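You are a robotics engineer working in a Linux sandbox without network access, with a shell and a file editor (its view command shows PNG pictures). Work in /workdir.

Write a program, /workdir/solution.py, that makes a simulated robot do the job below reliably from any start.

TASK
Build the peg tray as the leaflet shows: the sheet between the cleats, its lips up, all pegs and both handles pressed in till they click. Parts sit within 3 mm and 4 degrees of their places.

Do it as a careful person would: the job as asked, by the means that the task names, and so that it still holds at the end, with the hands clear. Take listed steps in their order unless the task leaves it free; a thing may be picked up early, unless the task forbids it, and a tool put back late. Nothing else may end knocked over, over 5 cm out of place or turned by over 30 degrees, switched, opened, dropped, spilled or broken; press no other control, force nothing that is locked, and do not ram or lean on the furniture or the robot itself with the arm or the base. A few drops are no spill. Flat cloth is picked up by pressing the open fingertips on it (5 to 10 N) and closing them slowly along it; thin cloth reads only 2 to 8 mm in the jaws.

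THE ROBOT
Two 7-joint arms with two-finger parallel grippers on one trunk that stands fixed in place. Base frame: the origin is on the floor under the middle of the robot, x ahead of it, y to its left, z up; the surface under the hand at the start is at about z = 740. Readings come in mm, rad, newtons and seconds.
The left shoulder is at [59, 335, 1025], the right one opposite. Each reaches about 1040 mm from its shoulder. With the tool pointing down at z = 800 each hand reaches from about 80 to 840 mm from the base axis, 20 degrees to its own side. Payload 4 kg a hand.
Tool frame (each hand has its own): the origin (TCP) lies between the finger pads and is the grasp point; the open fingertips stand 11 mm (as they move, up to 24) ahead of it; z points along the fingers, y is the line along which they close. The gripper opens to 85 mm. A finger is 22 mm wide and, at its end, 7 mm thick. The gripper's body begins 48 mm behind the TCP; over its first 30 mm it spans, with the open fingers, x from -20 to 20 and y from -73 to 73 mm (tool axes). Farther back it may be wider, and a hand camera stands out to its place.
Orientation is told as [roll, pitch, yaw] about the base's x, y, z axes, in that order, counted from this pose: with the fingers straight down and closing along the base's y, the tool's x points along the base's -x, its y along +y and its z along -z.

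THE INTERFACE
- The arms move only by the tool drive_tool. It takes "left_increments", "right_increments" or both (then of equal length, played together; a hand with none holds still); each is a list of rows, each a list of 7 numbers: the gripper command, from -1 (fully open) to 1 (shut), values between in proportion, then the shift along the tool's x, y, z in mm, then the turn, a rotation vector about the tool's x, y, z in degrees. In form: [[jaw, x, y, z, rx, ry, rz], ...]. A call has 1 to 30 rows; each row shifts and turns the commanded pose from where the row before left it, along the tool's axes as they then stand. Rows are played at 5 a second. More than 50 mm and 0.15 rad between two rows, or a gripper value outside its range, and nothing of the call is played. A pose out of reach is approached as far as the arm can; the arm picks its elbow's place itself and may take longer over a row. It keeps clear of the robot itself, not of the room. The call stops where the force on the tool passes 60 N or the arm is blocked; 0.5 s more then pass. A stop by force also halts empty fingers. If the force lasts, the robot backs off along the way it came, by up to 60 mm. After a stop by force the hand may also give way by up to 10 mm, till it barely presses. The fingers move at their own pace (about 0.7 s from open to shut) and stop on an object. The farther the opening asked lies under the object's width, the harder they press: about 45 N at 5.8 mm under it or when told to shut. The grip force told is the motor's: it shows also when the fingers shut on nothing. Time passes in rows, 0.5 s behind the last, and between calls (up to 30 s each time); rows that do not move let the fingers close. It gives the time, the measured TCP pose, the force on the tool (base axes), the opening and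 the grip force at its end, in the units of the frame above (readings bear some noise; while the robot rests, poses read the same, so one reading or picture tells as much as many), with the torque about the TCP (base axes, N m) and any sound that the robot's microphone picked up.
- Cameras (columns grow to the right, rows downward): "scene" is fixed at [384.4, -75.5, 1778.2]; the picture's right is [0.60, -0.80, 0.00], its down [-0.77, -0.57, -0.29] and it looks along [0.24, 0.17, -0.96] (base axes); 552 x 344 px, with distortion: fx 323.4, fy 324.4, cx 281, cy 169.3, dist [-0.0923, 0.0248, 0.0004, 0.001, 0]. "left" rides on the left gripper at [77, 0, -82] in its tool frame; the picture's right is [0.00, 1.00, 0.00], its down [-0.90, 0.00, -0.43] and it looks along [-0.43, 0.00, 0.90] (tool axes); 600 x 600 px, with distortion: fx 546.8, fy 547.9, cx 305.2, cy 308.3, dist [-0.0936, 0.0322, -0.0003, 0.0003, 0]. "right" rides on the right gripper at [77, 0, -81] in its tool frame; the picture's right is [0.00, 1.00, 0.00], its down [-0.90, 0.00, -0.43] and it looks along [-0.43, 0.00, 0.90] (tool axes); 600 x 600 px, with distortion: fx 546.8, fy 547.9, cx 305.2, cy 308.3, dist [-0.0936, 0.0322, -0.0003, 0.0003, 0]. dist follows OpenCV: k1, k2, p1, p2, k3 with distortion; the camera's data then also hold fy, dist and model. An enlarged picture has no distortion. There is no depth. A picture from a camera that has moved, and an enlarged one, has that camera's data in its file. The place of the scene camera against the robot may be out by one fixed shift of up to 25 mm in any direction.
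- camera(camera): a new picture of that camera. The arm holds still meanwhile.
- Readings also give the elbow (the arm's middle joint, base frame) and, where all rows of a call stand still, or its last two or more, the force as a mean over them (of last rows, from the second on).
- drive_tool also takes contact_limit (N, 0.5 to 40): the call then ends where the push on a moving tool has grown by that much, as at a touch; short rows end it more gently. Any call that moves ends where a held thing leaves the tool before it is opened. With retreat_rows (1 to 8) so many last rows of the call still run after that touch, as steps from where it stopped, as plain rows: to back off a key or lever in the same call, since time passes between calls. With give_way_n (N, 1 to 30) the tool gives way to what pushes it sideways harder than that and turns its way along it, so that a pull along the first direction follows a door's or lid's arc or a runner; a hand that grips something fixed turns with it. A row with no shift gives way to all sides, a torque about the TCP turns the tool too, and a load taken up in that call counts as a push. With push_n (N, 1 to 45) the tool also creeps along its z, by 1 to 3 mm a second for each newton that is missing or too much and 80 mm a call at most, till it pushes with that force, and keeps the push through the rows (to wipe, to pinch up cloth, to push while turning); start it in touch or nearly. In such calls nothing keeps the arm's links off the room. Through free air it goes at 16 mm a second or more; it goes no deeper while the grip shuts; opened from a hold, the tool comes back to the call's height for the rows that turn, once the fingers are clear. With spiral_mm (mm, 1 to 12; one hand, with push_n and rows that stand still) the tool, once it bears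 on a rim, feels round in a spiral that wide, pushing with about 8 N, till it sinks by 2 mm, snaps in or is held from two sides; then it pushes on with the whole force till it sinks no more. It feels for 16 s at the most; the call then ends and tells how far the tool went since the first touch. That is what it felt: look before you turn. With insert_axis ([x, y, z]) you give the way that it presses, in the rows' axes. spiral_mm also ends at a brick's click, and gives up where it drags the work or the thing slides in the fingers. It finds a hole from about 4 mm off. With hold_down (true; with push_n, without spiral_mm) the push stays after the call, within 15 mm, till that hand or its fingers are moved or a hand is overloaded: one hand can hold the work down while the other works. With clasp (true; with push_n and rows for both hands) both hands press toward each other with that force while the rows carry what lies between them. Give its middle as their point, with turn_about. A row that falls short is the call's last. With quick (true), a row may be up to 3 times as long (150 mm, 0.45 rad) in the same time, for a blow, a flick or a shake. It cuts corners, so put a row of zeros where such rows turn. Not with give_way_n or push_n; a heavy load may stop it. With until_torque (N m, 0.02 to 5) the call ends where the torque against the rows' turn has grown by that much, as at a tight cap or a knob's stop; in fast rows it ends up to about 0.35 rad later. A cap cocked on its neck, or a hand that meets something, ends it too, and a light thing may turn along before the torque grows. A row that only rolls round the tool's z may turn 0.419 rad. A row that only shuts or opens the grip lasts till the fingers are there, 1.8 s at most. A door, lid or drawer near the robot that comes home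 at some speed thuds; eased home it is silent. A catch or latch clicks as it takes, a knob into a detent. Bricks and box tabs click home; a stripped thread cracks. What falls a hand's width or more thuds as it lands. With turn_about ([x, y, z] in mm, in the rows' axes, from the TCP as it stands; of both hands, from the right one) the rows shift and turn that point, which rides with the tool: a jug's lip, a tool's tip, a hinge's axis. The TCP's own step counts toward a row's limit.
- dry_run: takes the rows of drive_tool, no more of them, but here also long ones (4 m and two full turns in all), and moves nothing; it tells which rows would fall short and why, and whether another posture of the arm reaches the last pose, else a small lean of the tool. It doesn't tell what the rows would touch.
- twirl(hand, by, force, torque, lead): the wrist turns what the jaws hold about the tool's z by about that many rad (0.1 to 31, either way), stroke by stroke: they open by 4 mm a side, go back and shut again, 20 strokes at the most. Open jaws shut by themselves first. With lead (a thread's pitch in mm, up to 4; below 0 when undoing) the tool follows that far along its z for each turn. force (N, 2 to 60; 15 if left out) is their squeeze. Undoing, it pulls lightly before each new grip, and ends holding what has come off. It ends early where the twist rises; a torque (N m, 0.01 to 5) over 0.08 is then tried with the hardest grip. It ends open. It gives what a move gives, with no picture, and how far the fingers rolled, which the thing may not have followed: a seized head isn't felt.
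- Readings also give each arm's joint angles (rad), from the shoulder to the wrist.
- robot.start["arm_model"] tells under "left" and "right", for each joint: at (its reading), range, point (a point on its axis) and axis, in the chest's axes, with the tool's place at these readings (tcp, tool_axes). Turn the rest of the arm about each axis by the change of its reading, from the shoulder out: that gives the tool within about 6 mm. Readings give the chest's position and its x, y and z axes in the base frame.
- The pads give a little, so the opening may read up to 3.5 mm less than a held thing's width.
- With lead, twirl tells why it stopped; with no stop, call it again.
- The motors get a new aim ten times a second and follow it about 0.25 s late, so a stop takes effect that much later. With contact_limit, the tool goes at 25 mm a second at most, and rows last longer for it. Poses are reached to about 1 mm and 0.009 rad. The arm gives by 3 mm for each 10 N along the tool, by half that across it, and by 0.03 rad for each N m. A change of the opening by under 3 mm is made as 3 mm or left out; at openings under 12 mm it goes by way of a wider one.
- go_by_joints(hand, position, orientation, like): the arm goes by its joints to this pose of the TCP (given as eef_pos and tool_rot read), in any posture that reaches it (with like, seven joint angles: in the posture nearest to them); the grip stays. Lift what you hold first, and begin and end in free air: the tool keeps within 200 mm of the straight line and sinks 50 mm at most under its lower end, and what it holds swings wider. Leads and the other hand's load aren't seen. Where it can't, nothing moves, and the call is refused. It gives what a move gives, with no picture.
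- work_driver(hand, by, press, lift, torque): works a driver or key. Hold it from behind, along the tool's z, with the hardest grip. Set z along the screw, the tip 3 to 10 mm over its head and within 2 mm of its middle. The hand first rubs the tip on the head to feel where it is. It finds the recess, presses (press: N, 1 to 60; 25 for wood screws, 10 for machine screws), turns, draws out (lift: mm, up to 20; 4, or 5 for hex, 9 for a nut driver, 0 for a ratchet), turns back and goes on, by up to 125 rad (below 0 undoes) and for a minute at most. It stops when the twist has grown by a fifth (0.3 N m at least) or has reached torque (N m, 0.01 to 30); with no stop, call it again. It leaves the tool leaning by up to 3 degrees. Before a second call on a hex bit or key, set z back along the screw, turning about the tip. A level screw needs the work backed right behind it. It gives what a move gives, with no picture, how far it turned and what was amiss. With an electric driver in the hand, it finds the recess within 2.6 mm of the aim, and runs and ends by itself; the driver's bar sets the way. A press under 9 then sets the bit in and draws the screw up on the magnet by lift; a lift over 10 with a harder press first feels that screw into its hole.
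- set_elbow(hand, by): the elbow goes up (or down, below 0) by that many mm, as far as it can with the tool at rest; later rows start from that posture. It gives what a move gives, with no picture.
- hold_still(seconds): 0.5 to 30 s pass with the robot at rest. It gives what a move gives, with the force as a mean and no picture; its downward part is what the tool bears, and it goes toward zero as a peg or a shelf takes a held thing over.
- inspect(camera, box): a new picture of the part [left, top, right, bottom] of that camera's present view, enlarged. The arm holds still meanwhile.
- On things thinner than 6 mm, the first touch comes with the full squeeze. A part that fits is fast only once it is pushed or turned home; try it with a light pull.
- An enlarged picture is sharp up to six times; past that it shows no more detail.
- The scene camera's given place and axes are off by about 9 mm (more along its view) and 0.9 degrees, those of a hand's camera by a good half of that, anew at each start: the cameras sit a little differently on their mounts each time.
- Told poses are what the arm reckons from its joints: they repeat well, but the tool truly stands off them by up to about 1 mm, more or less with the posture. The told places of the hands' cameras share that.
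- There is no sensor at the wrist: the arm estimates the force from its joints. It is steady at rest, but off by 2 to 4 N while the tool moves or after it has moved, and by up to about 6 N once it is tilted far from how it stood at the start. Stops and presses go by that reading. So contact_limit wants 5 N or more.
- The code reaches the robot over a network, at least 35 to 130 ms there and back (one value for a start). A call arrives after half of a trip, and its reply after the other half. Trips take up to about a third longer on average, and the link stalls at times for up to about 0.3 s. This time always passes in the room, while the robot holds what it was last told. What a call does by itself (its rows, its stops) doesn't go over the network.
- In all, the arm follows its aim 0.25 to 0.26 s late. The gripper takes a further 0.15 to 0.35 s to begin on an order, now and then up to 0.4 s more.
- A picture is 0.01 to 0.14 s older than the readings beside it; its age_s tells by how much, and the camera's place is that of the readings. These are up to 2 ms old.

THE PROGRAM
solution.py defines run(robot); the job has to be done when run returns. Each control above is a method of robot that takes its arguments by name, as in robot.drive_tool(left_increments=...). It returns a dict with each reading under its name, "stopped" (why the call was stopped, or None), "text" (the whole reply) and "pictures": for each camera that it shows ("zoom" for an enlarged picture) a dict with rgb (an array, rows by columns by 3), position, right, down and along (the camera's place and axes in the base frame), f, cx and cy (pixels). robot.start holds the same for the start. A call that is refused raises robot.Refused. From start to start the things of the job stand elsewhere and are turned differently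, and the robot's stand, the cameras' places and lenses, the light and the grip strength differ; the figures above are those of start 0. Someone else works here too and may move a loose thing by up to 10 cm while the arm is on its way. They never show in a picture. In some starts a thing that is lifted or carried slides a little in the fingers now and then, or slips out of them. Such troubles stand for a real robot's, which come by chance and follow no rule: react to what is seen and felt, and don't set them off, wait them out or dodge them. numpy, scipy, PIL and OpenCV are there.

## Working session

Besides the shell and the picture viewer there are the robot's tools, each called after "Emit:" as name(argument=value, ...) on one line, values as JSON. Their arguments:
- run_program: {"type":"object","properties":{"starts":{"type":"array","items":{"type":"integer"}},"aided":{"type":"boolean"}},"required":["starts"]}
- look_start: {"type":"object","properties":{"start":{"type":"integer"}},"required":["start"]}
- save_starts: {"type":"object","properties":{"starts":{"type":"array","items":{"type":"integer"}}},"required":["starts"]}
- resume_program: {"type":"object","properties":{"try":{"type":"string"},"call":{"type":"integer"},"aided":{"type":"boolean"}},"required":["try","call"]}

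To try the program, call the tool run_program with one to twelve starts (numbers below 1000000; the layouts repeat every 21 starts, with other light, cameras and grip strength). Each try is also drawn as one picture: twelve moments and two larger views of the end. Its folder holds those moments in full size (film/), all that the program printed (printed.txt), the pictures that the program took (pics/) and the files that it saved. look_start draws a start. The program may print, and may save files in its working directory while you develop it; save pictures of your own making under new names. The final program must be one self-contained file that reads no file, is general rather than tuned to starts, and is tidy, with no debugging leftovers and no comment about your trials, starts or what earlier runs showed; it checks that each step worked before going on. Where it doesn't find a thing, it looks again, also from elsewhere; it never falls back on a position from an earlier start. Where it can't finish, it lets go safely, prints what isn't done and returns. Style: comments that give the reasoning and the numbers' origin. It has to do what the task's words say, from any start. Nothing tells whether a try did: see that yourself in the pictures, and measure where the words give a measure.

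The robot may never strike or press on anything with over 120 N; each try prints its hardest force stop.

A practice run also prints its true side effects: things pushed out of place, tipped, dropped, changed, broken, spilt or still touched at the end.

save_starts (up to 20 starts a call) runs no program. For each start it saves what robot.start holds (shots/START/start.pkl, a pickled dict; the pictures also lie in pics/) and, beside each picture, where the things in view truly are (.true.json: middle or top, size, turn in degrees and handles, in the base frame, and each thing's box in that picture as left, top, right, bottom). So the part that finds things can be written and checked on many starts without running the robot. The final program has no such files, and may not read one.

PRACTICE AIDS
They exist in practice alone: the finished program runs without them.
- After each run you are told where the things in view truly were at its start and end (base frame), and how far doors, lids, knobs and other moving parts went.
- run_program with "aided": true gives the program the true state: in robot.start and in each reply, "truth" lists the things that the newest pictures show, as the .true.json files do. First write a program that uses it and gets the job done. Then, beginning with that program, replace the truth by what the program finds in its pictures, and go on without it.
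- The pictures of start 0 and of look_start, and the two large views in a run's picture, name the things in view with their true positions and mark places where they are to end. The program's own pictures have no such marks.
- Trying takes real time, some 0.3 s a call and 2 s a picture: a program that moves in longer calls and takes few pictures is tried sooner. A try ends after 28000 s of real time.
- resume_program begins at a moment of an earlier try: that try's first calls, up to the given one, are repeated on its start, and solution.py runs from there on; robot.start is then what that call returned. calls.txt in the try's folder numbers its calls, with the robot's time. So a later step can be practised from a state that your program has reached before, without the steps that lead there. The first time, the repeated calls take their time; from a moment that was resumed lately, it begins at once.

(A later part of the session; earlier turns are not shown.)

```bash
cd /workdir; cat src/4_arm.py
```

```text
# ---------------------------------------------------------------- arms

def attitude(yaw, lean):
    """Tool axes: pointing down, turned by yaw, then tipped by the level rotation vector lean."""
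    return turn([lean[0], lean[1], 0]) @ turn(yaw * UP) @ POINTING_DOWN


def yaw_and_lean(axes):
    about = np.cross(-UP, axes[:, 2])
    lean = unit(about) * np.arctan2(np.linalg.norm(about), -axes[2, 2])
    return yaw_of(axes @ POINTING_DOWN), lean[:2]


def leaning(heading, angle):
    """The lean that points the fingers that way."""
    return angle * np.array([np.sin(heading), -np.cos(heading)])


def backed(tool, by):
    """The tool, drawn back along its fingers."""
    return nudged(tool, -by * np.eye(6)[2])


class Arm:
    """One arm with its hand and camera. Rows are relative, so it keeps track of its aim."""

    def __init__(self, cell, name):
        self.cell, self.robot, self.name = cell, cell.robot, name
        self.shoulder = SHOULDER[name]
        self.side = 1 if name == "left" else -1
        self.aim, self.aim_checks = self.tool, 9
        self.jaw = 1 - 2 * min(self.opening, 85) / 85
        self.mount = inverse(self.tool) @ told_frame(self.robot.start["pictures"][name])
        self.mount_error = np.zeros(6)
        self.lens = View(self.robot.start["pictures"][name])
        self.holding = False
        # A posture with the elbow up, as at the start, and each wrist joint mid-range.
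        self.at_ease = [*self.reading("joint angles")[:4], 0.0, 0.7, 0.0]

    def reading(self, key):
        return self.cell.reply[f"{self.name}_{key}"]

    @property
    def tool(self):
        axes = Rotation.from_euler("xyz", self.reading("tool_rot")).as_matrix() @ POINTING_DOWN
        return pose(self.reading("eef_pos"), axes)

    @property
    def opening(self):
        return self.reading("opening")

    @property
    def force(self):
        return np.array(self.reading("contact_force"), float)

    def look(self, point=None, span=None):
        """The camera's whole view, or the part of it that is span mm wide about a point, enlarged."""
        if point is None:
            reply = self.robot.camera(camera=self.name)
        else:
            self.lens.frame = nudged(self.tool @ self.mount, self.mount_error)
            last = self.lens.size - 1
            half = min(span / 2 * self.lens.scale(point), last.min() / 2)
            middle = np.clip(self.lens.pixel(point), half, last - half)
            reply = self.robot.inspect(camera=self.name, box=[int(v) for v in (*(middle - half), *(middle + half))])
        self.cell.listen(reply)
        return View(reply["pictures"][self.name if point is None else "zoom"], self.mount_error,
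                    [(arm.tool, arm.opening) for arm in self.cell.arms])

    def bearing(self, point):
        return heading_of(point - self.shoulder)

    @staticmethod
    def wrist(tool):
        return tool[..., :3, 3] - WRIST_BACK * tool[..., :3, 2]

    def stretch(self, tool):
        return np.linalg.norm(self.wrist(tool) - self.shoulder, axis=-1)

    def twist(self, tool):
        """The hand's turn from the middle of the last joint's range, where the camera is on
        the side away from the shoulder. The joint ends at 175 degrees either way, and the
        elbow's place adds up to some 20."""
        return wrap(yaw_of(tool[..., :3, :3] @ POINTING_DOWN) - self.bearing(self.wrist(tool)) + np.pi)

    def strain(self, tools, most_lean=62 * DEG):
        """How awkward these poses are, with room to lift from them; infinite out of reach.
        Mainly it is the lean, and more so where the jaws lean or the camera is on the low side."""
        tools = shifted(tools, 30 * UP)
        stretch, twist = self.stretch(tools), abs(self.twist(tools))
        lean = np.arccos(np.clip(-tools[..., 2, 2], -1, 1))
        # The wrist bends by 117 degrees at most, from the forearm as it lies with the elbow up.
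        line, bearing = self.wrist(tools) - self.shoulder, self.bearing(self.wrist(tools))
        pitch = np.arcsin(line[..., 2] / stretch) - np.arccos(np.clip(
            (FOREARM ** 2 + stretch ** 2 - UPPER_ARM ** 2) / (2 * FOREARM * stretch), -1, 1))
        forearm = np.stack([np.cos(pitch) * np.cos(bearing), np.cos(pitch) * np.sin(bearing), np.sin(pitch)], -1)
        bend = np.arccos(np.clip((forearm * tools[..., :3, 2]).sum(-1), -1, 1))
        cost = (lean + lean ** 2 / 2 + 0.4 * abs(tools[..., 2, 1]) + 0.5 * np.maximum(-tools[..., 2, 0], 0) + 0.1 * twist
                + 0.004 * np.maximum(stretch - 685, 0) + 0.5 * np.maximum(0.4 - bend, 0))
        return np.where((ARM_FOLD < stretch) & (stretch < ARM_REACH) & (twist < 150 * DEG)
                        & (lean < most_lean) & (bend < 108 * DEG), cost, np.inf)

    def reaches(self, *tools):
        return np.isfinite(self.strain(np.array(tools))).all()

    def outward(self, point, lean, twist=0.0, aside=0.0):
        """Tool axes with the fingers leaning toward that point: away from the shoulder, or from farther out."""
        bearing = self.bearing(point) - self.side * aside
        return attitude(bearing + np.pi + twist, leaning(bearing, lean))

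    def viewpoint(self, point, distance, lean=CAMERA_LEAN, twist=0.0, aside=0.0):
        """A tool pose with that point in the picture's middle, leaning otherwise where it has to."""
        for more in sorted(steps(-39, 39, 3), key=abs):
            axes = self.outward(point, lean + more, twist, aside)
            eye = point - distance * (axes @ self.mount[:3, 2])
            tool = pose(eye - axes @ self.mount[:3, 3], axes)
            if ARM_FOLD + 10 < self.stretch(tool) < ARM_REACH - 15:
                break
        return tool

    def leg(self, start, goal, twist, grip):
        """The way between two poses as a function of 0 to 1. The hand turns the way round that
        keeps the last joint (now at twist) in its range, and draws in where it would overreach.
        With a grip, the held part goes straight and stays level."""
        held = pose(axes=POINTING_DOWN) if grip is None else grip
        a, b = start @ held, goal @ held
        (yaw, lean), (end_yaw, end_lean) = (yaw_and_lean(f[:3, :3] @ POINTING_DOWN) for f in (a, b))
        needed = self.bearing(self.wrist(goal)) - self.bearing(self.wrist(start)) + self.twist(goal) - twist
        by = wrap(end_yaw - yaw)
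        if abs(by) > 10 * DEG:
            by = needed + wrap(by - needed)
        limit = max(ARM_REACH, self.stretch(start), self.stretch(goal)) + 3

        def at(s):
            axes = attitude(yaw + s * by, lean + s * (end_lean - lean)) @ POINTING_DOWN
            tool = pose(a[:3, 3] + s * (b - a)[:3, 3], axes) @ inverse(held)
            inward = unit((self.shoulder - self.wrist(tool)) * [1, 1, 0])
            return shifted(tool, max(self.stretch(tool) - limit, 0) * inward)
        return at

    def path(self, goals, step, grip=None):
        """Poses a row apart from the aim through the goals, eased at each leg's ends."""
        joint = -self.side * self.reading("joint angles")[6]
        start, poses = self.aim, []
        twist = joint + wrap(self.twist(start) - joint)
        for goal in goals:
            at, shares = self.leg(start, goal, twist, grip), np.linspace(0, 1, 21)
            gaps = np.array([gap(at(a), at(b)) for a, b in zip(shares, shares[1:])])
            # A row takes 50 mm and 0.15 rad at most; slow moves turn slowly too.
            rows = np.r_[0, np.cumsum((gaps / [step, min(0.135, 0.004 * step)]).max(1) + 1e-9)]
            count = int(np.ceil(rows[-1] + 1.0))
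            pace = np.minimum(1, 0.5 * np.minimum(np.arange(count) + 1, count - np.arange(count)))
            poses += [at(s) for s in np.interp(np.cumsum(pace) / pace.sum() * rows[-1], rows, shares)]
            start, twist = goal, self.twist(goal)
        return poses

    def rows(self, poses):
        rows = []
        for a, b in zip([self.aim] + poses, poses):
            move = inverse(a) @ b
            spin = Rotation.from_matrix(move[:3, :3]).as_rotvec(degrees=True)
            rows.append([float(v) for v in (self.jaw, *move[:3, 3], *spin)])
        return rows

    def could(self, *goals):
        """Whether its joints would take it through these poses."""
        poses = self.path(goals, 45)
        try:
            rows = self.rows(poses[::-1][::1 + len(poses) // 30][::-1])
            return "short" not in self.robot.dry_run(**{f"{self.name}_increments": rows})["text"]
        except self.robot.Refused:
            return False

    def drive(self, poses, **options):
        """Plays the poses, 30 to a call; False where the arm was stopped on the way."""
        for first in range(0, len(poses), 30):
            some = poses[first:first + 30]
            reply = self.cell.note(self.robot.drive_tool(**{f"{self.name}_increments": self.rows(some)}, **options))
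            short = "out of reach" in reply["text"]
            if reply["stopped"] or short or "push_n" in options:
                self.aim, self.aim_checks = self.tool, 1
                if short:
                    show(self, "SHORT")
                    raise Setback(f"the {self.name} arm can't reach there")
                return not reply["stopped"]
            self.aim = some[-1]
        return True

    def go(self, *goals, step=45.0, grip=None):
        self.play(self.path(goals, step, grip))

    def play(self, poses):
        """Moves through free air and comes to rest."""
        if not self.drive(poses + poses[-1:]):
            show(self, "STOPPED")
            raise Setback(f"the {self.name} arm was stopped: {self.cell.reply['stopped']}")
        # After a stop the aim is known only from one reading. The arm comes to rest about
        # 0.5 mm to any side of its aim, so the mean of the next readings tells it better.
        if gap(self.aim, self.tool)[0] > 3:
            self.aim, self.aim_checks = self.tool, 1
        elif self.aim_checks < 6:
            self.aim_checks += 1
            off = inverse(self.aim) @ self.tool
            self.aim = nudged(self.aim, np.r_[off[:3, 3], Rotation.from_matrix(off[:3, :3]).as_rotvec()]
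                              / self.aim_checks)

    def settle(self, goal, step=12.0, grip=None):
        """Goes to the goal, then leads the aim by what the arm has stopped short."""
        self.go(goal, step=step, grip=grip)
        for _ in range(3):
            distance, angle = gap(self.tool, goal)
            if distance < 0.45 and angle < 0.2 * DEG:
                break
            self.drive([goal @ inverse(self.tool) @ self.aim] * 2)

    def feel(self, goal, limit=8.0, step=3.0):
        """Moves slowly toward the goal; True where it touched something first."""
        return not self.drive(self.path([goal], step), contact_limit=limit)

    def set_jaws(self, opening):
        self.jaw = 1 - 2 * opening / 85
        self.holding = False
        self.drive([self.aim])

    def grasp(self, least, most):
        """Shuts the jaws on a thing whose width lies between these."""
        self.set_jaws(0)
        if not least < self.opening < most:
            raise Setback(f"the jaws shut to {self.opening:.1f} mm instead of {least:.1f} to {most:.1f}")
        self.holding = True

    def release(self, clearance=JAW_ROOM):
        self.set_jaws(min(self.opening + 2 * clearance, 85))

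    def relax(self):
        """Takes the aim back to where the tool is, which ends a push."""
        self.drive(self.path([self.tool], 5))

    def above(self, tool, z):
        """That pose, raised to z at least, and drawn in where it would then overreach."""
        tool = shifted(tool, max(z - tool[2, 3], 0) * UP)
        inward = unit((self.shoulder - self.wrist(tool)) * [1, 1, 0])
        return shifted(tool, max(self.stretch(tool) - ARM_REACH - 8, 0) * inward)

    def rise(self, z=CLEAR_Z):
        if self.aim[2, 3] < z - 1:
            self.go(self.above(self.aim, z), step=25)

    def travel(self, goal, opening=None):
        """Goes to the goal over all that is on the table; the jaws change up there."""
        self.rise()
        if opening is not None and abs(self.opening - opening) > 3:
            self.set_jaws(opening)
        self.go(*([self.above(goal, CLEAR_Z)] if goal[2, 3] < CLEAR_Z - 1 else []), goal)

    def swing(self, goal):
        """Goes there by the joints, which ends in an easy posture whatever it began in; False if it can't."""
        self.rise()
        angles = Rotation.from_matrix(goal[:3, :3] @ POINTING_DOWN).as_euler("xyz")
        try:
            reply = self.robot.go_by_joints(hand=self.name, position=goal[:3, 3].tolist(),
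                                            orientation=angles.tolist(), like=self.at_ease)
        except self.robot.Refused as why:
            dbg("REFUSED", str(why)[:200])
            return False
        self.cell.note(reply)
        self.aim, self.aim_checks = self.tool, 1
        return gap(self.tool, goal)[0] < 10

    def park(self):
        """Out to its own side, clear of the other arm and of the work."""
        bearing = self.side * 30 * DEG
        point = np.r_[self.shoulder[:2] + 560 * np.array([np.cos(bearing), np.sin(bearing)]), TABLE_Z + 270]
        goal = pose(point, self.outward(point, 10 * DEG))
        if gap(self.aim, goal)[0] > 10 and not self.swing(goal):
            self.travel(goal)

    def views_of(self, point, span, elevation, marks=None):
        """Yields enlarged views of a point, each from another side. The other hand should hide
        few of the marks. The fingers fill the picture's foot, so the point may be set high in it."""
        other = self.cell.other(self)
        looking_ahead = pose(axes=[[0, 0, 1], [-1, 0, 0], [0, -1, 0]])
        eyes = chained(pose(point), turned(2, self.bearing(point) + steps(-100, 100, 10)), turned(1, elevation),
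                       pose(grid((-310, -380, -450), [0])))
        aims = chained(turned(1, steps(0, 11, 11)), looking_ahead, turned(2, steps(-150, 180, 30)))
        tools = chained(eyes, aims) @ inverse(self.mount)
        headings = np.repeat(yaw_of(eyes), len(aims))
        costs = [np.linalg.norm(eye - point) / 500
                 + (0 if marks is None else 4 * hidden(eye, marks, other.tool, other.opening).mean()) for eye in eyes[:, :3, 3]]
        costs = np.repeat(costs, len(aims)) + self.strain(tools, 80 * DEG)
        # Each hand is some 50 mm thick about its axis and its camera.
        hand = np.r_[np.linspace(FINGERTIP * UP, -WRIST_BACK * UP, 6), self.mount[None, :3, 3]]
        apart = np.linalg.norm(apply(tools, hand)[:, :, None] - apply(other.tool, hand), axis=-1).min((1, 2))
        costs[(apart < 140) | (tools[:, 2, 3] < CLEAR_Z) | ~self.cell.terrain.clears(shifted(tools, -40 * UP), 76)] = np.inf
        aside = np.full(len(tools), 70 * DEG)
        self.rise()
        self.set_jaws(85)
        for _ in range(10):
            best = np.argmin(np.where(aside > 35 * DEG, costs - 1.5 * aside, np.inf))
            if aside[best] < 35 * DEG or np.isinf(costs[best]):
                return
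            if self.swing(tools[best]):
                aside = np.minimum(aside, abs(wrap(headings - headings[best])))
                dbg("   view", self.name, "heading %.0f" % (headings[best] / DEG), self.tool, self.reading("joint angles"), self.cell.reply["time_s"])
                yield self.look(point, span)
            costs[np.linalg.norm(self.wrist(tools) - self.wrist(tools[best]), axis=-1) < 70] = np.inf
```

```bash
cd /workdir; for s in 54 57; do echo == $s; n=$(grep -n "WRONG" runs/038_start$s/log.txt | head -1 | cut -d: -f1); sed -n "$((n-22)),$((n-7))p" runs/038_start$s/log.txt | cut -c1-330; done; grep -c REFUSED runs/03[348]_start*/log.txt | grep -v ":0"; grep -h "^watched" runs/03[348]_start*/log.txt | cut -c1-9 | sort | uniq -c
```

```text
== 54
refit <[ 555.2 -148.   758. ] y138.5 t0.0> 0.95
grasped 25.30 31.50 [-0.8  0.   0.1]
lifts [ 2  2  2  1  1  1  1  0  0  0  0  0  0  0  0  3  9 15 15 15 15 15 15 14 14 14 15 15 15 15 15 14  8  2  0  0  0]
own 0.62 <[ 0.1  0.  -0. ] y-0.0 t0.0>
   #6 true-believed [-0.91  0.59 -0.4 ] tilt 0
pressed True 12.9/-1,1,1 10.7/0,0,2 9.4/-1,1,5 6.7/0,1,6 5.5/-3,2,10 4.7/-2,1,13 4.0/-4,1,16 0.1/-0,0,13* at <[-0.2 -0.3  0.1] y0.2 t0.3>
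PART 7 305 555.40
plan left stop 0 cost 1.19 true True hold <[ 3.2 -1.  53.9] y1.0 t18.9> pick <[736.7 -63.1 809.9] y-178.7 t18.9> put <[712.9 413.4 809.9] y179.0 t18.9> goal tilt 0.00
refit <[740.3 -65.1 756. ] y-179.9 t0.0> 0.71
grasped 9.70 31.60 [-1.3 -0.2  0.9]
lifts [ 2  2  2  2  0  0  0  0  0  0  3  8 14 20 20 20 20 20 19 18 18 18 18 18 18 12 17 17 17 16 16 16 10  4]
   view right heading 69 <[619.5 212.3 945.4] y93.8 t26.3> [-2.014, -1.227, -1.592, 0.815, -1.485, 1.368, -1.794] 608.30
REFUSED it found no way there; nothing moved
REFUSED it found no way there; nothing moved
REFUSED it found no way there; nothing moved
REFUSED it found no way there; nothing moved
== 57
refit <[ 555.2 -247.8  758. ] y131.6 t0.0> 0.94
grasped 25.10 33.30 [ 0.  -1.6  1.3]
lifts [ 2  2  2  2  2  1  1  1  0  0  0  0  0  0  0  0  3  9 15 15 15 14 14 14 13 13 12  6  0  0  0]
own 0.75 <[-0.3  0.  -0. ] y0.0 t0.0>
   #6 true-believed [-0.16  0.33  0.19] tilt 1
pressed True 12.9/0,0,3 10.5/-1,1,5 9.6/-2,1,6 6.7/-2,2,7 6.1/-4,1,10 5.4/-4,1,14 4.6/-5,2,17 0.6/-1,0,12* at <[-0.   0.1  0.6] y-0.1 t0.8>
PART 7 293 536.50
plan left stop 0 cost 1.74 true True hold <[ 4.3 -2.  53.4] y2.6 t26.7> pick <[ 736.1 -163.6  809.4] y-177.5 t26.7> put <[712.5 224.  809.4] y-170.0 t26.7> goal tilt 0.00
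refit <[ 740.1 -164.6  756. ] y-180.0 t0.0> 0.73
grasped 9.60 33.00 [1.6 0.2 2.4]
lifts [ 2  2  2  1  4  9 15 21 21 21 21 21 20 19 19 19 19 19 18 18 17 17 17 17 16 16 10  4]
   view right heading 70 <[663.1  72.6 910.7] y70.4 t20.5> [-2.299, -1.213, -1.712, 0.866, -1.545, 1.58, -1.916] 585.80
REFUSED it found no way there; nothing moved
REFUSED it found no way there; nothing moved
REFUSED it found no way there; nothing moved
REFUSED it found no way there; nothing moved
runs/033_start21/log.txt:32
runs/033_start22/log.txt:6
runs/033_start23/log.txt:2
runs/033_start24/log.txt:6
runs/033_start26/log.txt:4
runs/033_start27/log.txt:7
runs/033_start28/log.txt:6
runs/033_start29/log.txt:2
runs/033_start30/log.txt:5
runs/033_start31/log.txt:3
runs/033_start32/log.txt:10
runs/034_start33/log.txt:18
runs/034_start34/log.txt:5
runs/034_start35/log.txt:1
runs/034_start36/log.txt:13
runs/034_start37/log.txt:1
runs/034_start38/log.txt:10
runs/034_start42/log.txt:16
runs/034_start43/log.txt:4
runs/034_start44/log.txt:10
runs/034_start46/log.txt:7
runs/038_start39/log.txt:10
runs/038_start47/log.txt:8
runs/038_start48/log.txt:9
runs/038_start50/log.txt:5
runs/038_start51/log.txt:8
runs/038_start52/log.txt:5
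runs/038_start53/log.txt:4
runs/038_start54/log.txt:44
runs/038_start55/log.txt:5
runs/038_start57/log.txt:19
     16 watched 1
     90 watched 2
```

```bash
cd /workdir; cat dev/dbg.py; ls dev; cat dev/e10.py; grep -n "go_by_joints" runs/038_start57/calls.txt | sed -n 1,60p | cut -c1-200
```

```text
np.set_printoptions(precision=2,suppress=True,linewidth=200)
def dbg(*a):
    def f(x):
        if isinstance(x,np.ndarray) and x.shape==(4,4):
            down=x[2,2]<0 and abs(np.linalg.norm(x[:3,3]))>0
            return '<%s y%.1f t%.1f>'%(np.round(x[:3,3],1),yaw_of(x[:3,:3]@POINTING_DOWN if down else x)/DEG,min(tilt_of(x),np.pi-tilt_of(x))/DEG)
        if isinstance(x,float): return '%.2f'%x
        return str(x)
    print(*map(f,a),file=open('log.txt','a'))
def show(arm,t=''):
    r=arm.cell.reply
    dbg('  ',t,arm.name[0],r['time_s'],arm.tool,'aim-err',arm.tool[:3,3]-arm.aim[:3,3],'F',arm.reading('contact_force'),'o',arm.opening,[l[:400] for l in r['text'].split('\n') if not l.startswith(('left_','right_','chest','time_s')) and 'joints allow' not in l] or '')
def nearest_truth(cell,kind,frame):
    c=apply(frame,[0,0,3.5 if kind is PEG else 19]); T=[t for t in cell.robot.last_truth if kind.name in t['name']]
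    if not T: return None,c
    return min(T,key=lambda t:np.linalg.norm(np.array(t['centre'])-c)),c
def keep(tag,**d):
    import pickle
    keep.n=getattr(keep,'n',0)+1
    d['views']=[dict(rgb=v.rgb.astype(np.uint8),frame=v.frame,focal=v.focal,centre=v.centre,lens=v.lens,hands=v.hands) for v in d['views']]
    pickle.dump(d,open('%s%02d.pkl'%(tag,keep.n),'wb')); return keep.n
def stray_truth(cell,kind,frame,views):
    t,c=nearest_truth(cell,kind,frame); n=keep('stray',kind=kind.name,frame=frame,views=views,truth=t)
    if t: d=np.array(t['centre'])-c; dbg('   #%d true-found'%n,d,'tilt',t['tilt'],'WRONG' if np.linalg.norm(d)>2.5 or abs(t['tilt']-tilt_of(frame)/DEG)>6 else '')
def watch_truth(arm,kind,found,seat,views):
    cell=arm.cell; t,c=nearest_truth(cell,kind,found); n=keep('watch',kind=kind.name,frame=found,seat=seat,tool=arm.tool,views=views,truth=t)
    if t: d=np.array(t['centre'])-c; dbg('   #%d true-found'%n,d,'tilt',t['tilt'],tilt_of(found)/DEG,'WRONG' if np.linalg.norm(d)>3.2 or abs(t['tilt']-tilt_of(found)/DEG)>2.5 else '')
def held_truth(arm,grip): pass
def own_truth(arm,kind,held,found,view):
    t,c=nearest_truth(arm.cell,kind,held); n=keep('own',kind=kind.name,frame=found,held=held,tool=arm.tool,views=[view],truth=t)
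    if t: dbg('   #%d true-believed'%n,np.array(t['centre'])-c,'tilt',t['tilt'])

class Spy:
    def __init__(s,r): s.__dict__.update(r=r,n=0,last_truth=[],known={})
    def __setattr__(s,k,v): setattr(s.r,k,v)
    def __getattr__(s,k):
        f=getattr(s.r,k)
        if not callable(f) or isinstance(f,type): return f
        def g(**a):
            import time; t0=time.time(); s.__dict__['n']+=1
            try: r=f(**a)
            finally: e=TIMES.setdefault(k,[0,0]); e[0]+=1; e[1]=round(e[1]+time.time()-t0,1)
            if r.get('time_s',0)>CAP: dbg('DONE CAP'); raise SystemExit
            for l in r['text'].split('\n'):
                if ('heard' in l and l!='heard: snap') or l.startswith('stopped') and 'contact_limit' not in a: dbg('      NOTE [%d %s %s]'%(s.n,k,r.get('time_s')),l[:300])
            if k in('camera','inspect'):
                s.__dict__['last_truth']=r.get('truth',[])
                for t in s.last_truth:
                    if 'peg' in t['name'] or 'handle' in t['name']: continue
                    o=s.known.get(t['name']); c=np.array(t['centre']); s.known[t['name']]=c
                    if o is not None and np.linalg.norm(c-o)>6 and ('sheet' not in t['name'] or c[2]<752): dbg('      MOVED [%d]'%s.n,t['name'],o,c,t['yaw'])
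            return r
        return g
LOG=[]
TIMES={}
CAP=2200
b2.py
b3.py
base.py
bench.py
corrL.npy
cov.py
cov2.py
dbg.py
e1.py
e10.py
e2.py
e3.py
e4.py
e5.py
e6.py
e7.py
e8.py
e9.py
fake.py
final.py
geo.py
induce.py
lay.py
lib.py
m1.py
m2.py
m3.py
mk.sh
mont.py
pk2png.py
state.py
sub.py
sum.sh
t1.py
t2.py
t3.py
t4.py
t5.py
t6.py
w1.py
w2.py
w3.py
w4.py
w5.py

# induced drop of the sheet for practice, somewhere on its way onto the board
real_carry_sheet=carry_sheet; real_play=Arm.play; TODO=[1]; CHANCE=[None]
def carry_sheet(arm, grip, point, *yaws):
    if len(yaws)>1 or not TODO[0]: return real_carry_sheet(arm, grip, point, *yaws)
    TODO[0]-=1; left=[int(CHANCE[0].integers(2,10))]
    def play(poses):
        left[0]-=1
        if left[0]>0: return real_play(arm,poses)
        del arm.play
        rows=arm.rows(poses+poses[-1:]*3)
        for r in rows: r[0]=1-2*10/85
        arm.cell.reply=arm.robot.drive_tool(**{arm.name+'_increments':rows}); arm.holding=False
        dbg('INDUCED sheet',poses[-1]@grip)
        raise Setback('induced')
    arm.play=play
    try: real_carry_sheet(arm,grip,point,*yaws)
    finally: arm.__dict__.pop('play',None)
def run(robot):
    robot = Spy(robot); cell = Cell(robot)
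    CHANCE[0]=np.random.default_rng(int(abs(robot.start['left_eef_pos'][0]*1000+robot.start['pictures']['left']['rgb'].sum()))%100000)
    done=prepare(cell)
    for arm in cell.arms: arm.park()
    robot.camera(camera='scene'); dbg('DONE',done,cell.reply['time_s']); print(done)
1:1 7.8 s go_by_joints
14:14 43.8 s go_by_joints
70:70 146.6 s go_by_joints
77:77 163.7 s go_by_joints
80:80 193.5 s go_by_joints
113:113 247.8 s go_by_joints
149:149 305.8 s go_by_joints
186:186 364.0 s go_by_joints
223:223 422.6 s go_by_joints
258:258 481.0 s go_by_joints
295:295 540.4 s go_by_joints
316:316 585.8 s go_by_joints
318:318 595.5 s go_by_joints
337:337 627.9 s go_by_joints
339:339 636.9 s go_by_joints
380:380 699.9 s go_by_joints
386:386 716.7 s go_by_joints
397:397 749.9 s go_by_joints
399:399 758.4 s go_by_joints
401:401 782.0 s go_by_joints
421:421 819.5 s go_by_joints
423:423 828.6 s go_by_joints
425:425 834.7 s go_by_joints
443:443 860.4 s go_by_joints
462:462 899.5 s go_by_joints
464:464 910.0 s go_by_joints
466:466 915.7 s go_by_joints
483:483 943.5 s go_by_joints
```

```bash
cd /workdir; cat src/3_solid.py
```

```text
def lathe(profile, at=(0, 0, 0)):
    """Points of a round, convex piece with this (radius, height) profile."""
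    return np.concatenate([circle(48) * r + z * UP for r, z in profile]) + at


def rod(a, b):
    """Points of a piece of the handle's wire from a to b, with round ends."""
    ball = lathe([(BAR_R * np.cos(t), BAR_R * np.sin(t)) for t in np.linspace(-90, 90, 13) * DEG])
    return np.r_[ball + a, ball + b]


class Solid:
    """A peg or a handle: convex pieces whose outline is laid on the edges in pictures."""

    def __init__(self, body, pins, middle):
        self.body, self.pins, self.middle = body, pins, middle * UP
        self.points = np.concatenate(body + pins)[::3]

    def pivot(self, frame, axes=np.eye(3)):
        return pose(apply(frame, self.middle), axes)

    def outline(self, view, frame, sunk=False):
        """Points (own axes) where the line of sight grazes it, and the outline's normals there.
        The pins of a sunk part are in their holes."""
        hulls = []
        for piece in self.body + ([] if sunk else self.pins):
            px = view.pixel(apply(frame, piece))
            order = cv2.convexHull(px.astype(np.float32), returnPoints=False)[:, 0]
            sides = np.roll(px[order], -1, 0) - px[order]
            hulls.append((piece[order], px[order], sides, unit(sides[:, ::-1] * [1, -1])))
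        spacing = max(1.5 * view.scale(frame[:3, 3]), 2.0)
        points, normals = [], []
        for own, (corners, px, sides, outward) in enumerate(hulls):
            run = np.r_[0, np.cumsum(np.linalg.norm(sides, axis=1))]
            at = np.arange(0, run[-1], spacing)
            k = np.searchsorted(run, at, "right") - 1
            part = ((at - run[k]) / np.maximum(run[k + 1] - run[k], 1e-9))[:, None]
            here = px[k] + part * sides[k]
            free = np.ones(len(at), bool)
            for other, (_, px2, _, outward2) in enumerate(hulls):
                if other != own:
                    free &= (here @ outward2.T - (px2 * outward2).sum(1)).max(1) > -0.1
            points.append((corners[k] + part * (np.roll(corners, -1, 0)[k] - corners[k]))[free])
            normals.append(outward[k][free])
        return np.concatenate(points), np.concatenate(normals)

    def match(self, view, judge, frame, tries, sunk):
        """How well the outline that it has at frame lies on edges at each of these like poses."""
        points, normals = self.outline(view, frame, sunk)
        some = slice(None, None, 1 + len(points) // 70)
        return judge(view.pixel(apply(tries, points[some])), normals[some])

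    def search(self, views, frames, axes, spread, sunk=False):
        """The best fit and its mark, from rough poses that may be off by spread (along and about
        these axes, through its middle). Random tries close in; the worse half drops out each round."""
        chance = np.random.default_rng(0)
        runs = [(0, frame, frame, np.zeros(6)) for frame in frames] * max(1, 8 // len(frames))
        for shrink, slack in ((1, 2.5), (0.6, 2.0), (0.35, 1.5), (0.2, 1.0), (0.1, 0.7)):
            judges = [view.judge(apply(frames[0], self.middle), slack) for view in views]
            for k, (_, now, rough, x) in enumerate(runs):
                xs = np.vstack([x, x + shrink * chance.normal(size=(400, 6))])
                tries = swung(rough, self.pivot(rough, axes), xs * spread)
                scores = np.mean([self.match(*pair, now, tries, sunk) for pair in zip(views, judges)], 0)
                scores -= 0.003 * (xs ** 2).sum(1)      # of two like matches, the nearer one wins
                runs[k] = scores.max(), tries[scores.argmax()], rough, xs[scores.argmax()]
            runs = sorted(runs, key=lambda run: -run[0])[:max(4, len(runs) // 2)]
        return max((self.fit(views, run[1], axes, spread, 0, sunk) for run in runs[:4]), key=lambda fit: fit[1])

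    def fit(self, views, frame, axes, spread, reach=0.0, sunk=False):
        """The pose near frame that fits the outline, and a mark from 0 to 1 for the fit. It finds
        edges that are about 1 mm off, and reach mm more. Each view may also shift a little, as its
        camera's place is unsure; less than the 0.5 mm that it is, for a view's errors hang together."""
        pivot, x = self.pivot(frame, axes), np.zeros(6 + 2 * len(views))
        scales = [view.scale(frame[:3, 3]) for view in views]

        def placed(x):
            return swung(frame, pivot, x[:6] * spread)

        def pixels(x, k, points):
            return views[k].pixel(apply(placed(x), points)) + 0.1 * scales[k] * x[6 + 2 * k:8 + 2 * k]

        def misses(x):
            return np.concatenate([((pixels(x, k, points) - edge) * normals).sum(1)
                                   for k, points, normals, edge in matches])

        for first, window in ((True, 1.0), (False, 0.7), (False, 0.5)):
            matches, count = [], 0
            for k, (view, scale) in enumerate(zip(views, scales)):
                points, normals = self.outline(view, placed(x), sunk)
                seen = view.shows(apply(placed(x), points))
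                if seen.sum() < 8:
                    continue
                points, normals = points[seen], normals[seen]
                near = pixels(x, k, points)
                if first and reach:
                    some = slice(None, None, 1 + len(points) // 80)
                    near += view.best_shift(near[some], normals[some], reach * scale)
                edge, found = view.edges(near, normals, 1.5 + window * scale)
                # An edge is found to about 0.4 px, and the model is right to about 0.1 mm.
                matches.append((k, points[found], normals[found] / (0.4 + 0.1 * scale), edge[found]))
                count += len(points)
            if not matches:
                return frame, 0.0
            # Least squares, weighted anew each time so that stray edges count little.
            weight = np.ones(len(misses(x)))
            for _ in range(4):
                x = least_squares(lambda x: np.r_[misses(x) * weight, x], x, method="lm").x
                weight = 1 / np.sqrt(1 + (misses(x) / (1.2 if first else 0.7)) ** 2)
        found = placed(x)
        likeness = [self.match(view, view.judge(apply(found, self.middle), 1.5), found, found[None], sunk) for view in views]
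        return found, (np.mean(likeness) + (abs(misses(x)) < 1.4).sum() / count) / 2


def holds_on(axes, angles, across, deep):
    """Tool poses that pinch a round piece across the y of these poses, with the fingers at these
    angles to their z and the piece so far across the pads and so deep in them; and their costs.
    A pad's corner reaches where its middle would put the fingertips on the ground, but holds less well."""
    touch = grid(across, deep)[:, [0, 2, 1]]
    tools = chained(axes, turned(1, angles), pose(axes=POINTING_DOWN), pose(touch * [-1, 0, 1] - FINGERTIP * UP))
    costs = 1.5 / touch[:, 2] + 1 / (11 - abs(touch[:, 0]))
    return tools, np.tile(costs, len(tools) // len(touch))


class Kind(Solid):
    """A sort of part, with the ways in which it can be held and can lie. Each sort gives:
    span: the width of an enlarged picture of it;  seen_at: its usual height over the ground;
    holes: those that it goes into;  twins: the turns that leave it looking the same;
    rests: the ways in which it is laid down;  attitudes: those from which a fit is begun;
    astray, slide: the spreads of its pose where it is seen from afar, and in the jaws (y);
    candidates: what finds its like in a picture."""

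    def __init__(self, *shape):
        super().__init__(*shape)
        self.holds, self.costs, self.widths = np.zeros((0, 4, 4)), np.zeros(0), np.zeros(0)
        self.true = np.zeros(0, bool)

    def add_holds(self, tools, costs, width, true=True):
        """Only in a true hold does the part keep the pose that it was taken in."""
        self.holds, self.costs = np.r_[self.holds, tools], np.r_[self.costs, costs]
        self.widths, self.true = np.r_[self.widths, [width] * len(costs)], np.r_[self.true, [true] * len(costs)]

    def lying_on(self, frames, z):
        return shifted(frames, (z - apply(frames, self.points)[..., 2].min(-1, keepdims=True)) * UP)


class Peg(Kind):
    name, count, pin_long, top, stand_z = "peg", 6, STEM_LONG, HEAD_TOP, PEG_STAND_Z
    span, seen_at = 120, 12
    holes = Plate([[0, 0, 0]], [SHEET_HOLE_R])
    twins = turned(2, steps(0, 350, 10))
    # It comes to rest on rim and stem, on the head's side, or on the dome.
    rests = chained(turned(2, steps(0, 315, 45)), turned(1, np.array([58, 90, 127]) * DEG))
    attitudes = np.concatenate([chained(turned(2, steps(0, 359, 360 / count)[:count]), turned(1, tilt * DEG))
                                for tilt, count in ((0, 1), (30, 5), (58, 9), (90, 10), (127, 8), (158, 4), (180, 1))])
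    astray, slide = np.array([4, 4, 7, 0.2, 0.2, 0.2]), np.array([3.5, 1.2, 4, 0.015, 0.12, 0])
    candidates = staticmethod(spots)

    def __init__(self):
        dome = [(HEAD_R * np.cos(t), HEAD_SIDE + (HEAD_TOP - HEAD_SIDE) * np.sin(t)) for t in steps(0, 90, 10)]
        stem = [(STEM_R, 0), (STEM_R, 1.5 - STEM_LONG), (STEM_R - 1.5, -STEM_LONG)]
        super().__init__([lathe([(HEAD_R, 0)] + dome)], [lathe(stem)], 8)
        self.add_holds(*holds_on(pose(6.5 * UP), steps(-180, 175, 5), (-5, 0, 5), (3, 4, 5.7, 9)), 2 * HEAD_R)
        # Against a wall the jaws can't straddle the head. Pinched aslant or end to end, it can be carried off.
        for slant in np.r_[steps(-90, -15, 15), steps(15, 90, 15)]:
            reach = self.points @ turned(0, slant)[:3, 1]
            ends = [self.points[side * reach > (side * reach).max() - 0.7].mean(0) for side in (-1, 1)]
            tools, costs = holds_on(pose(np.mean(ends, 0)) @ turned(0, slant), steps(-180, 165, 15), (-5, 0, 5), (3.5, 9))
            self.add_holds(tools, costs + 1, round(np.ptp(reach)), False)


class Handle(Kind):
    name, count, pin_long, top, stand_z = "handle", 2, PIN_LONG, BAR_Z + BAR_R, HANDLE_STAND_Z
    span, seen_at = 190, 15
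    holes = Plate(grid((-LEG_X, LEG_X), [0]), [HANDLE_HOLE_R] * 2)
    twins = turned(2, np.array([0, np.pi]))
    rests = chained(turned(2, steps(0, 330, 30)), turned(0, 92 * DEG))
    attitudes = chained(turned(1, steps(-14, 14, 14)), turned(0, steps(0, 340, 20)))
    astray, slide = np.array([7, 3, 12, 0.15, 0.12, 0.04]), np.array([4, 3, 4, 0.15, 0.08, 0.04])
    candidates = staticmethod(bars)

    def __init__(self):
        bend = [np.array([LEG_X - BEND_R + BEND_R * np.sin(t), 0, BAR_Z - BEND_R + BEND_R * np.cos(t)])
                for t in steps(0, 90, 22.5)] + [np.array([LEG_X, 0, BAR_R])]
        line = [p * [-1, 1, 1] for p in bend[::-1]] + bend
        feet = grid((-LEG_X, LEG_X), [0])
        pin = [(PIN_R, 0), (PIN_R, 1 - PIN_LONG), (PIN_R - 1, -PIN_LONG)]
        super().__init__([rod(a, b) for a, b in zip(line, line[1:])]
                         + [lathe([(COLLAR_R, 0), (COLLAR_R, 3)], at) for at in feet],
                         [lathe(pin, at) for at in feet], BAR_Z)
        angles = np.r_[steps(-144, -36, 6), steps(36, 144, 6)]
        bar = chained(pose(BAR_Z * UP), turned(1, np.pi / 2), turned(2, steps(0, 354, 6)))
        self.add_holds(*holds_on(bar, angles, (-5, 0, 5), (3.2, 13)), 2 * BAR_R)
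        # Lying flat, it can be stood up only by a leg. The rest of it has to keep off the open hand.
        leg = chained(pose([LEG_X, 0, 22]), turned(2, steps(0, 354, 6)))
        tools, costs = holds_on(leg, angles, (-6.5, 0, 6.5), (1.8, 3.2, 8))
        wire = np.concatenate([np.linspace(a, b, 1 + int(np.linalg.norm(a - b) / 3)) for a, b in zip(line, line[1:])]
                              + [at + 4 * circle(6) for at in feet])
        wire, free = apply(inverse(tools), wire), True
        for low, high in hand_boxes(2 * (BAR_R + JAW_ROOM)):
            free &= np.linalg.norm(wire - np.clip(wire, low, high), axis=-1).min(1) > BAR_R + 1.5
        self.add_holds(tools[free], costs[free] + 1, 2 * BAR_R)


PEG, HANDLE = Peg(), Handle()


# ---------------------------------------------------------------- the table

def box_points(low, high, spacing, faces=1):
    """Points on a box's faces, or only on its edges, where two faces meet."""
    points = np.array(list(itertools.product(*(np.linspace(a, b, 2 + int((b - a) / spacing)) for a, b in zip(low, high)))))
    return points[((points == low) | (points == high)).sum(1) >= faces]


class Terrain:
    """What stands on the table, as heights over its plan."""
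    STEP, CORNER, CELLS = 2.0, np.array([380, -600]), np.array([385, 800])

    def __init__(self):
        self.seen, self.bare = np.zeros((2, *self.CELLS[::-1]), bool)
        self.plan = np.stack(np.meshgrid(*map(np.arange, self.CELLS)), -1) * self.STEP + self.CORNER
        self.stands = np.zeros(self.seen.shape)     # about each stand, the height of its top
        self.height = self.barred = None

    def cells(self, points):
        """Rows and columns."""
        index = np.clip((points[..., :2] - self.CORNER) / self.STEP + 0.5, 0, self.CELLS - 1).astype(int)
        return index[..., 1], index[..., 0]

    def under(self, points, margin=0.0):
        """The cells under a convex thing, and within a margin of it."""
        mask = np.zeros(self.seen.shape, np.uint8)
        around = points[:, None] + margin * circle(8)
        cv2.fillConvexPoly(mask, cv2.convexHull(np.stack(self.cells(around)[::-1], -1).reshape(-1, 2).astype(np.int32)), 1)
        return mask > 0

    def learn(self, view):
        """Where any view shows the table's green, nothing big stands."""
        points, colours, seen = view.from_above(TABLE_Z, self.STEP)
        self.seen[self.cells(points[seen])] = True
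        self.bare[self.cells(points[seen & is_green(colours)])] = True

    def draw(self, board, parts):
        """Sets up the heights for the board with its sheet, and these (kind, pose) of parts."""
        def slab(half, z, y=0.0):
            return apply(board, grid((-half[0], half[0]), (y - half[1], y + half[1]), z))

        taken, tray = self.seen & ~self.bare, self.under(slab(BOARD_HALF, 0), 12)
        stands = binary_closing(taken & (self.stands > 0) & ~tray, np.ones((5, 5)))
        blocks = binary_dilation(binary_opening(stands, np.ones((13, 13))))     # a lug is 16 mm wide
        self.height = np.where(stands, np.where(blocks, self.stands, LUG_Z), TABLE_Z)
        # The board, the cleats' ring, the sheet in it and its lips.
        for points in ([slab(BOARD_HALF, 0), slab(SHEET_HALF + 8, 4), slab(SHEET_HALF, SHEET_THICK)]
                       + [slab((SHEET_HALF[0], 1), 20, y) for y in (-LIP_Y, LIP_Y)]):
            self.height[self.under(points)] = points[0, 2]
        for kind, frame in parts:
            for points in (apply(frame, piece) for piece in kind.body):
                self.height = np.maximum(self.height, self.under(points) * points[:, 2].max())
        # Anything else that is wider than a part is the floor beyond the edge or, farther
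        # back, the leaflet, whose face rises by 3 in 1 to 270 mm.
        self.barred = binary_opening(taken & ~tray & (self.stands == 0), np.ones((21, 21)))
        inside = self.STEP * cv2.distanceTransform((self.barred | ~self.seen).astype(np.uint8), cv2.DIST_L2, 5)
        behind = self.barred & (self.plan[..., 0] > board[0, 3])
        self.height = np.maximum(self.height, behind * (TABLE_Z + np.minimum(3 * inside, 270)))

    def ground(self, points):
        """The height of the face that a part would lie on there; lips, cleats and parts are too narrow."""
        return np.minimum(minimum_filter(self.height, 7), PEG_STAND_Z)[self.cells(points)]

    def clears(self, tools, width):
        """Where the hand can come along its fingers to these poses and shut on that width."""
        shut, wide = hand_boxes(width), hand_boxes(width + 2 * JAW_ROOM)
        left = np.arange(len(tools))
        for k, (low, high) in enumerate(zip(np.minimum(shut, wide)[:, 0], np.maximum(shut, wide)[:, 1])):
            # Fingers are tested along their edges; the big boxes more coarsely, with a wider berth.
            spacing, berth, faces = (4.5, 3, 2) if k < 4 else (16, 11, 1)
            height = maximum_filter(self.height, berth) + 1.1
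            points = box_points(low, high, spacing, faces)
            for some in (points[points[:, 2] == high[2]], points, points[points[:, 2] == high[2]] - 40 * UP):
                placed = apply(tools[left], some)
                left = left[(placed[..., 2] > height[self.cells(placed)]).all(1)]
        return np.isin(np.arange(len(tools)), left)

    def lifts(self, tools, points):
        """How far each of these poses has to be raised for the points (tool axes) to pass 7 mm
        over all that lies within 12 mm of them."""
        placed = apply(tools, points)
        return (maximum_filter(self.height, 13)[self.cells(placed)] + 7 - placed[..., 2]).max(1).clip(0)

    def free_spot(self, near):
        """A point with 100 mm of bare table all round it, or as much as can be had near that one."""
        room = self.STEP * cv2.distanceTransform((self.bare & (self.height == TABLE_Z)).astype(np.uint8), cv2.DIST_L2, 5)
        score = np.minimum(room, 100) - 0.15 * np.linalg.norm(self.plan - near, axis=-1)
        return np.r_[self.plan.reshape(-1, 2)[score.argmax()], TABLE_Z]
```

```bash
cd /workdir; sed -n 312,320p runs/038_start57/calls.txt; grep -n "608.3" runs/038_start54/calls.txt; cat dev/state.py; cat dev/e9.py | head -40; ls runs/038_start57
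```

```text
312 574.6 s drive_tool
313 575.4 s drive_tool
314 576.6 s drive_tool
315 578.3 s drive_tool
316 585.8 s go_by_joints
317 585.9 s inspect
318 595.5 s go_by_joints
319 598.4 s drive_tool
320 599.4 s drive_tool
328:328 608.3 s go_by_joints
import sys,pickle,numpy as np
# prints a resume() helper with the state of a run baked in
st=pickle.load(open(sys.argv[1]+'/state.pkl','rb'))
print("STATE=",[np.asarray(s).tolist() for s in st])
print('''
def resume(robot):
    board,lm,rm,le,re=[np.array(s) for s in STATE[:5]]
    r=robot.hold_still(seconds=0.5)
    r['pictures']={n:robot.camera(camera=n)['pictures'][n] for n in ('left','right')}
    robot.start=r
    c=Cell(robot); c.board=board
    c.left.mount_error,c.right.mount_error=le,re
    c.left.aim_checks=c.right.aim_checks=1
    return c
''')

# induced drops for practice: the part is let fall somewhere on its way
TODO=[False]; real_carry=carry; real_play=Arm.play; CHANCE=[None]
def carry(arm, kind, grip, tool):
    if not TODO[0]: return real_carry(arm, kind, grip, tool)
    TODO[0]=False; calls=[0]
    def play(poses):
        calls[0]+=1
        if calls[0]==1: return real_play(arm,poses)
        del arm.play
        n=int(CHANCE[0].integers(0,max(len(poses)-3,1))); first=max(n-20,0)
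        arm.drive(poses[:first]); rows=arm.rows(poses[first:n+4])
        for r in rows[n-first:]: r[0]=1-2*(arm.opening+8)/85
        arm.cell.reply=arm.robot.drive_tool(**{arm.name+'_increments':rows}); arm.holding=False
        dbg('INDUCED',kind.name,n,len(poses),poses[n+1]@grip); TODO.append((poses[n+1]@grip)[:3,3])
        raise Setback('induced')
    arm.play=play
    real_carry(arm,kind,grip,tool)
def all_places():
    return [(PEG, pose(hole + SHEET_THICK * UP)) for hole in PEG_HOLES]+[(HANDLE, upright(end * HANDLE_HOLES[-1, 0], 0, 0, np.pi / 2)) for end in CHANCE[0].permutation([1, -1])]
def seed(robot): CHANCE[0]=np.random.default_rng(int(abs(robot.start['left_eef_pos'][0]*1000+robot.start['pictures']['left']['rgb'].sum()))%100000)
def run(robot):
    robot = Spy(robot); cell = Cell(robot); seed(robot)
    if not (prepare(cell) and persist(cell, "finding the parts", 2, lambda: take_stock(cell))): return
    for number,(kind,place) in enumerate(all_places()):
        TODO[0]=True; dbg("PART", number, cell.robot.n, cell.reply["time_s"])
        try: Errand(cell,kind,place).advance()
        except Setback as e:
            dbg('SETBACK',e); cell.let_go()
        for arm in cell.arms: arm.park()
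        robot.hold_still(seconds=6)
        robot.camera(camera='scene')
        dbg('LIE',[(t['name'][-3:],*map(int,t['centre']),t['tilt']) for t in robot.last_truth if t['tilt']>3 and ('peg' in t['name'] or 'handle' in t['name'])])
    import time; dbg("DONE", cell.reply["time_s"], TIMES, time.process_time())
calls.txt
film
film.png
log.txt
own01.pkl
own02.pkl
own03.pkl
own04.pkl
own05.pkl
own06.pkl
pics
printed.txt
solution.py
state.pkl
stray09.pkl
watch07.pkl
watch08.pkl
watch10.pkl
watch11.pkl
```

```bash
cd /workdir; export OMP_NUM_THREADS=1; cat dev/w1.py; python3 dev/w1.py runs/038_start57/watch07.pkl runs/038_start54/watch07.pkl
```

```text
exec(open('/workdir/dev/lib.py').read())
ims=[]
for f in sys.argv[1:]:
    d=kept(f)
    for v in d['views']:
        im=draw(v,[(d['kind'],d['frame'],False)])
        if 'seat' in d: im=dots(v,apply(d['seat'],(d['kind'].holes.holes[:,None]+d['kind'].holes.radii[0]*circle(24)).reshape(-1,3)),im)
        ims.append(im)
save(ims,2 if 'watch' in f else 3)
```

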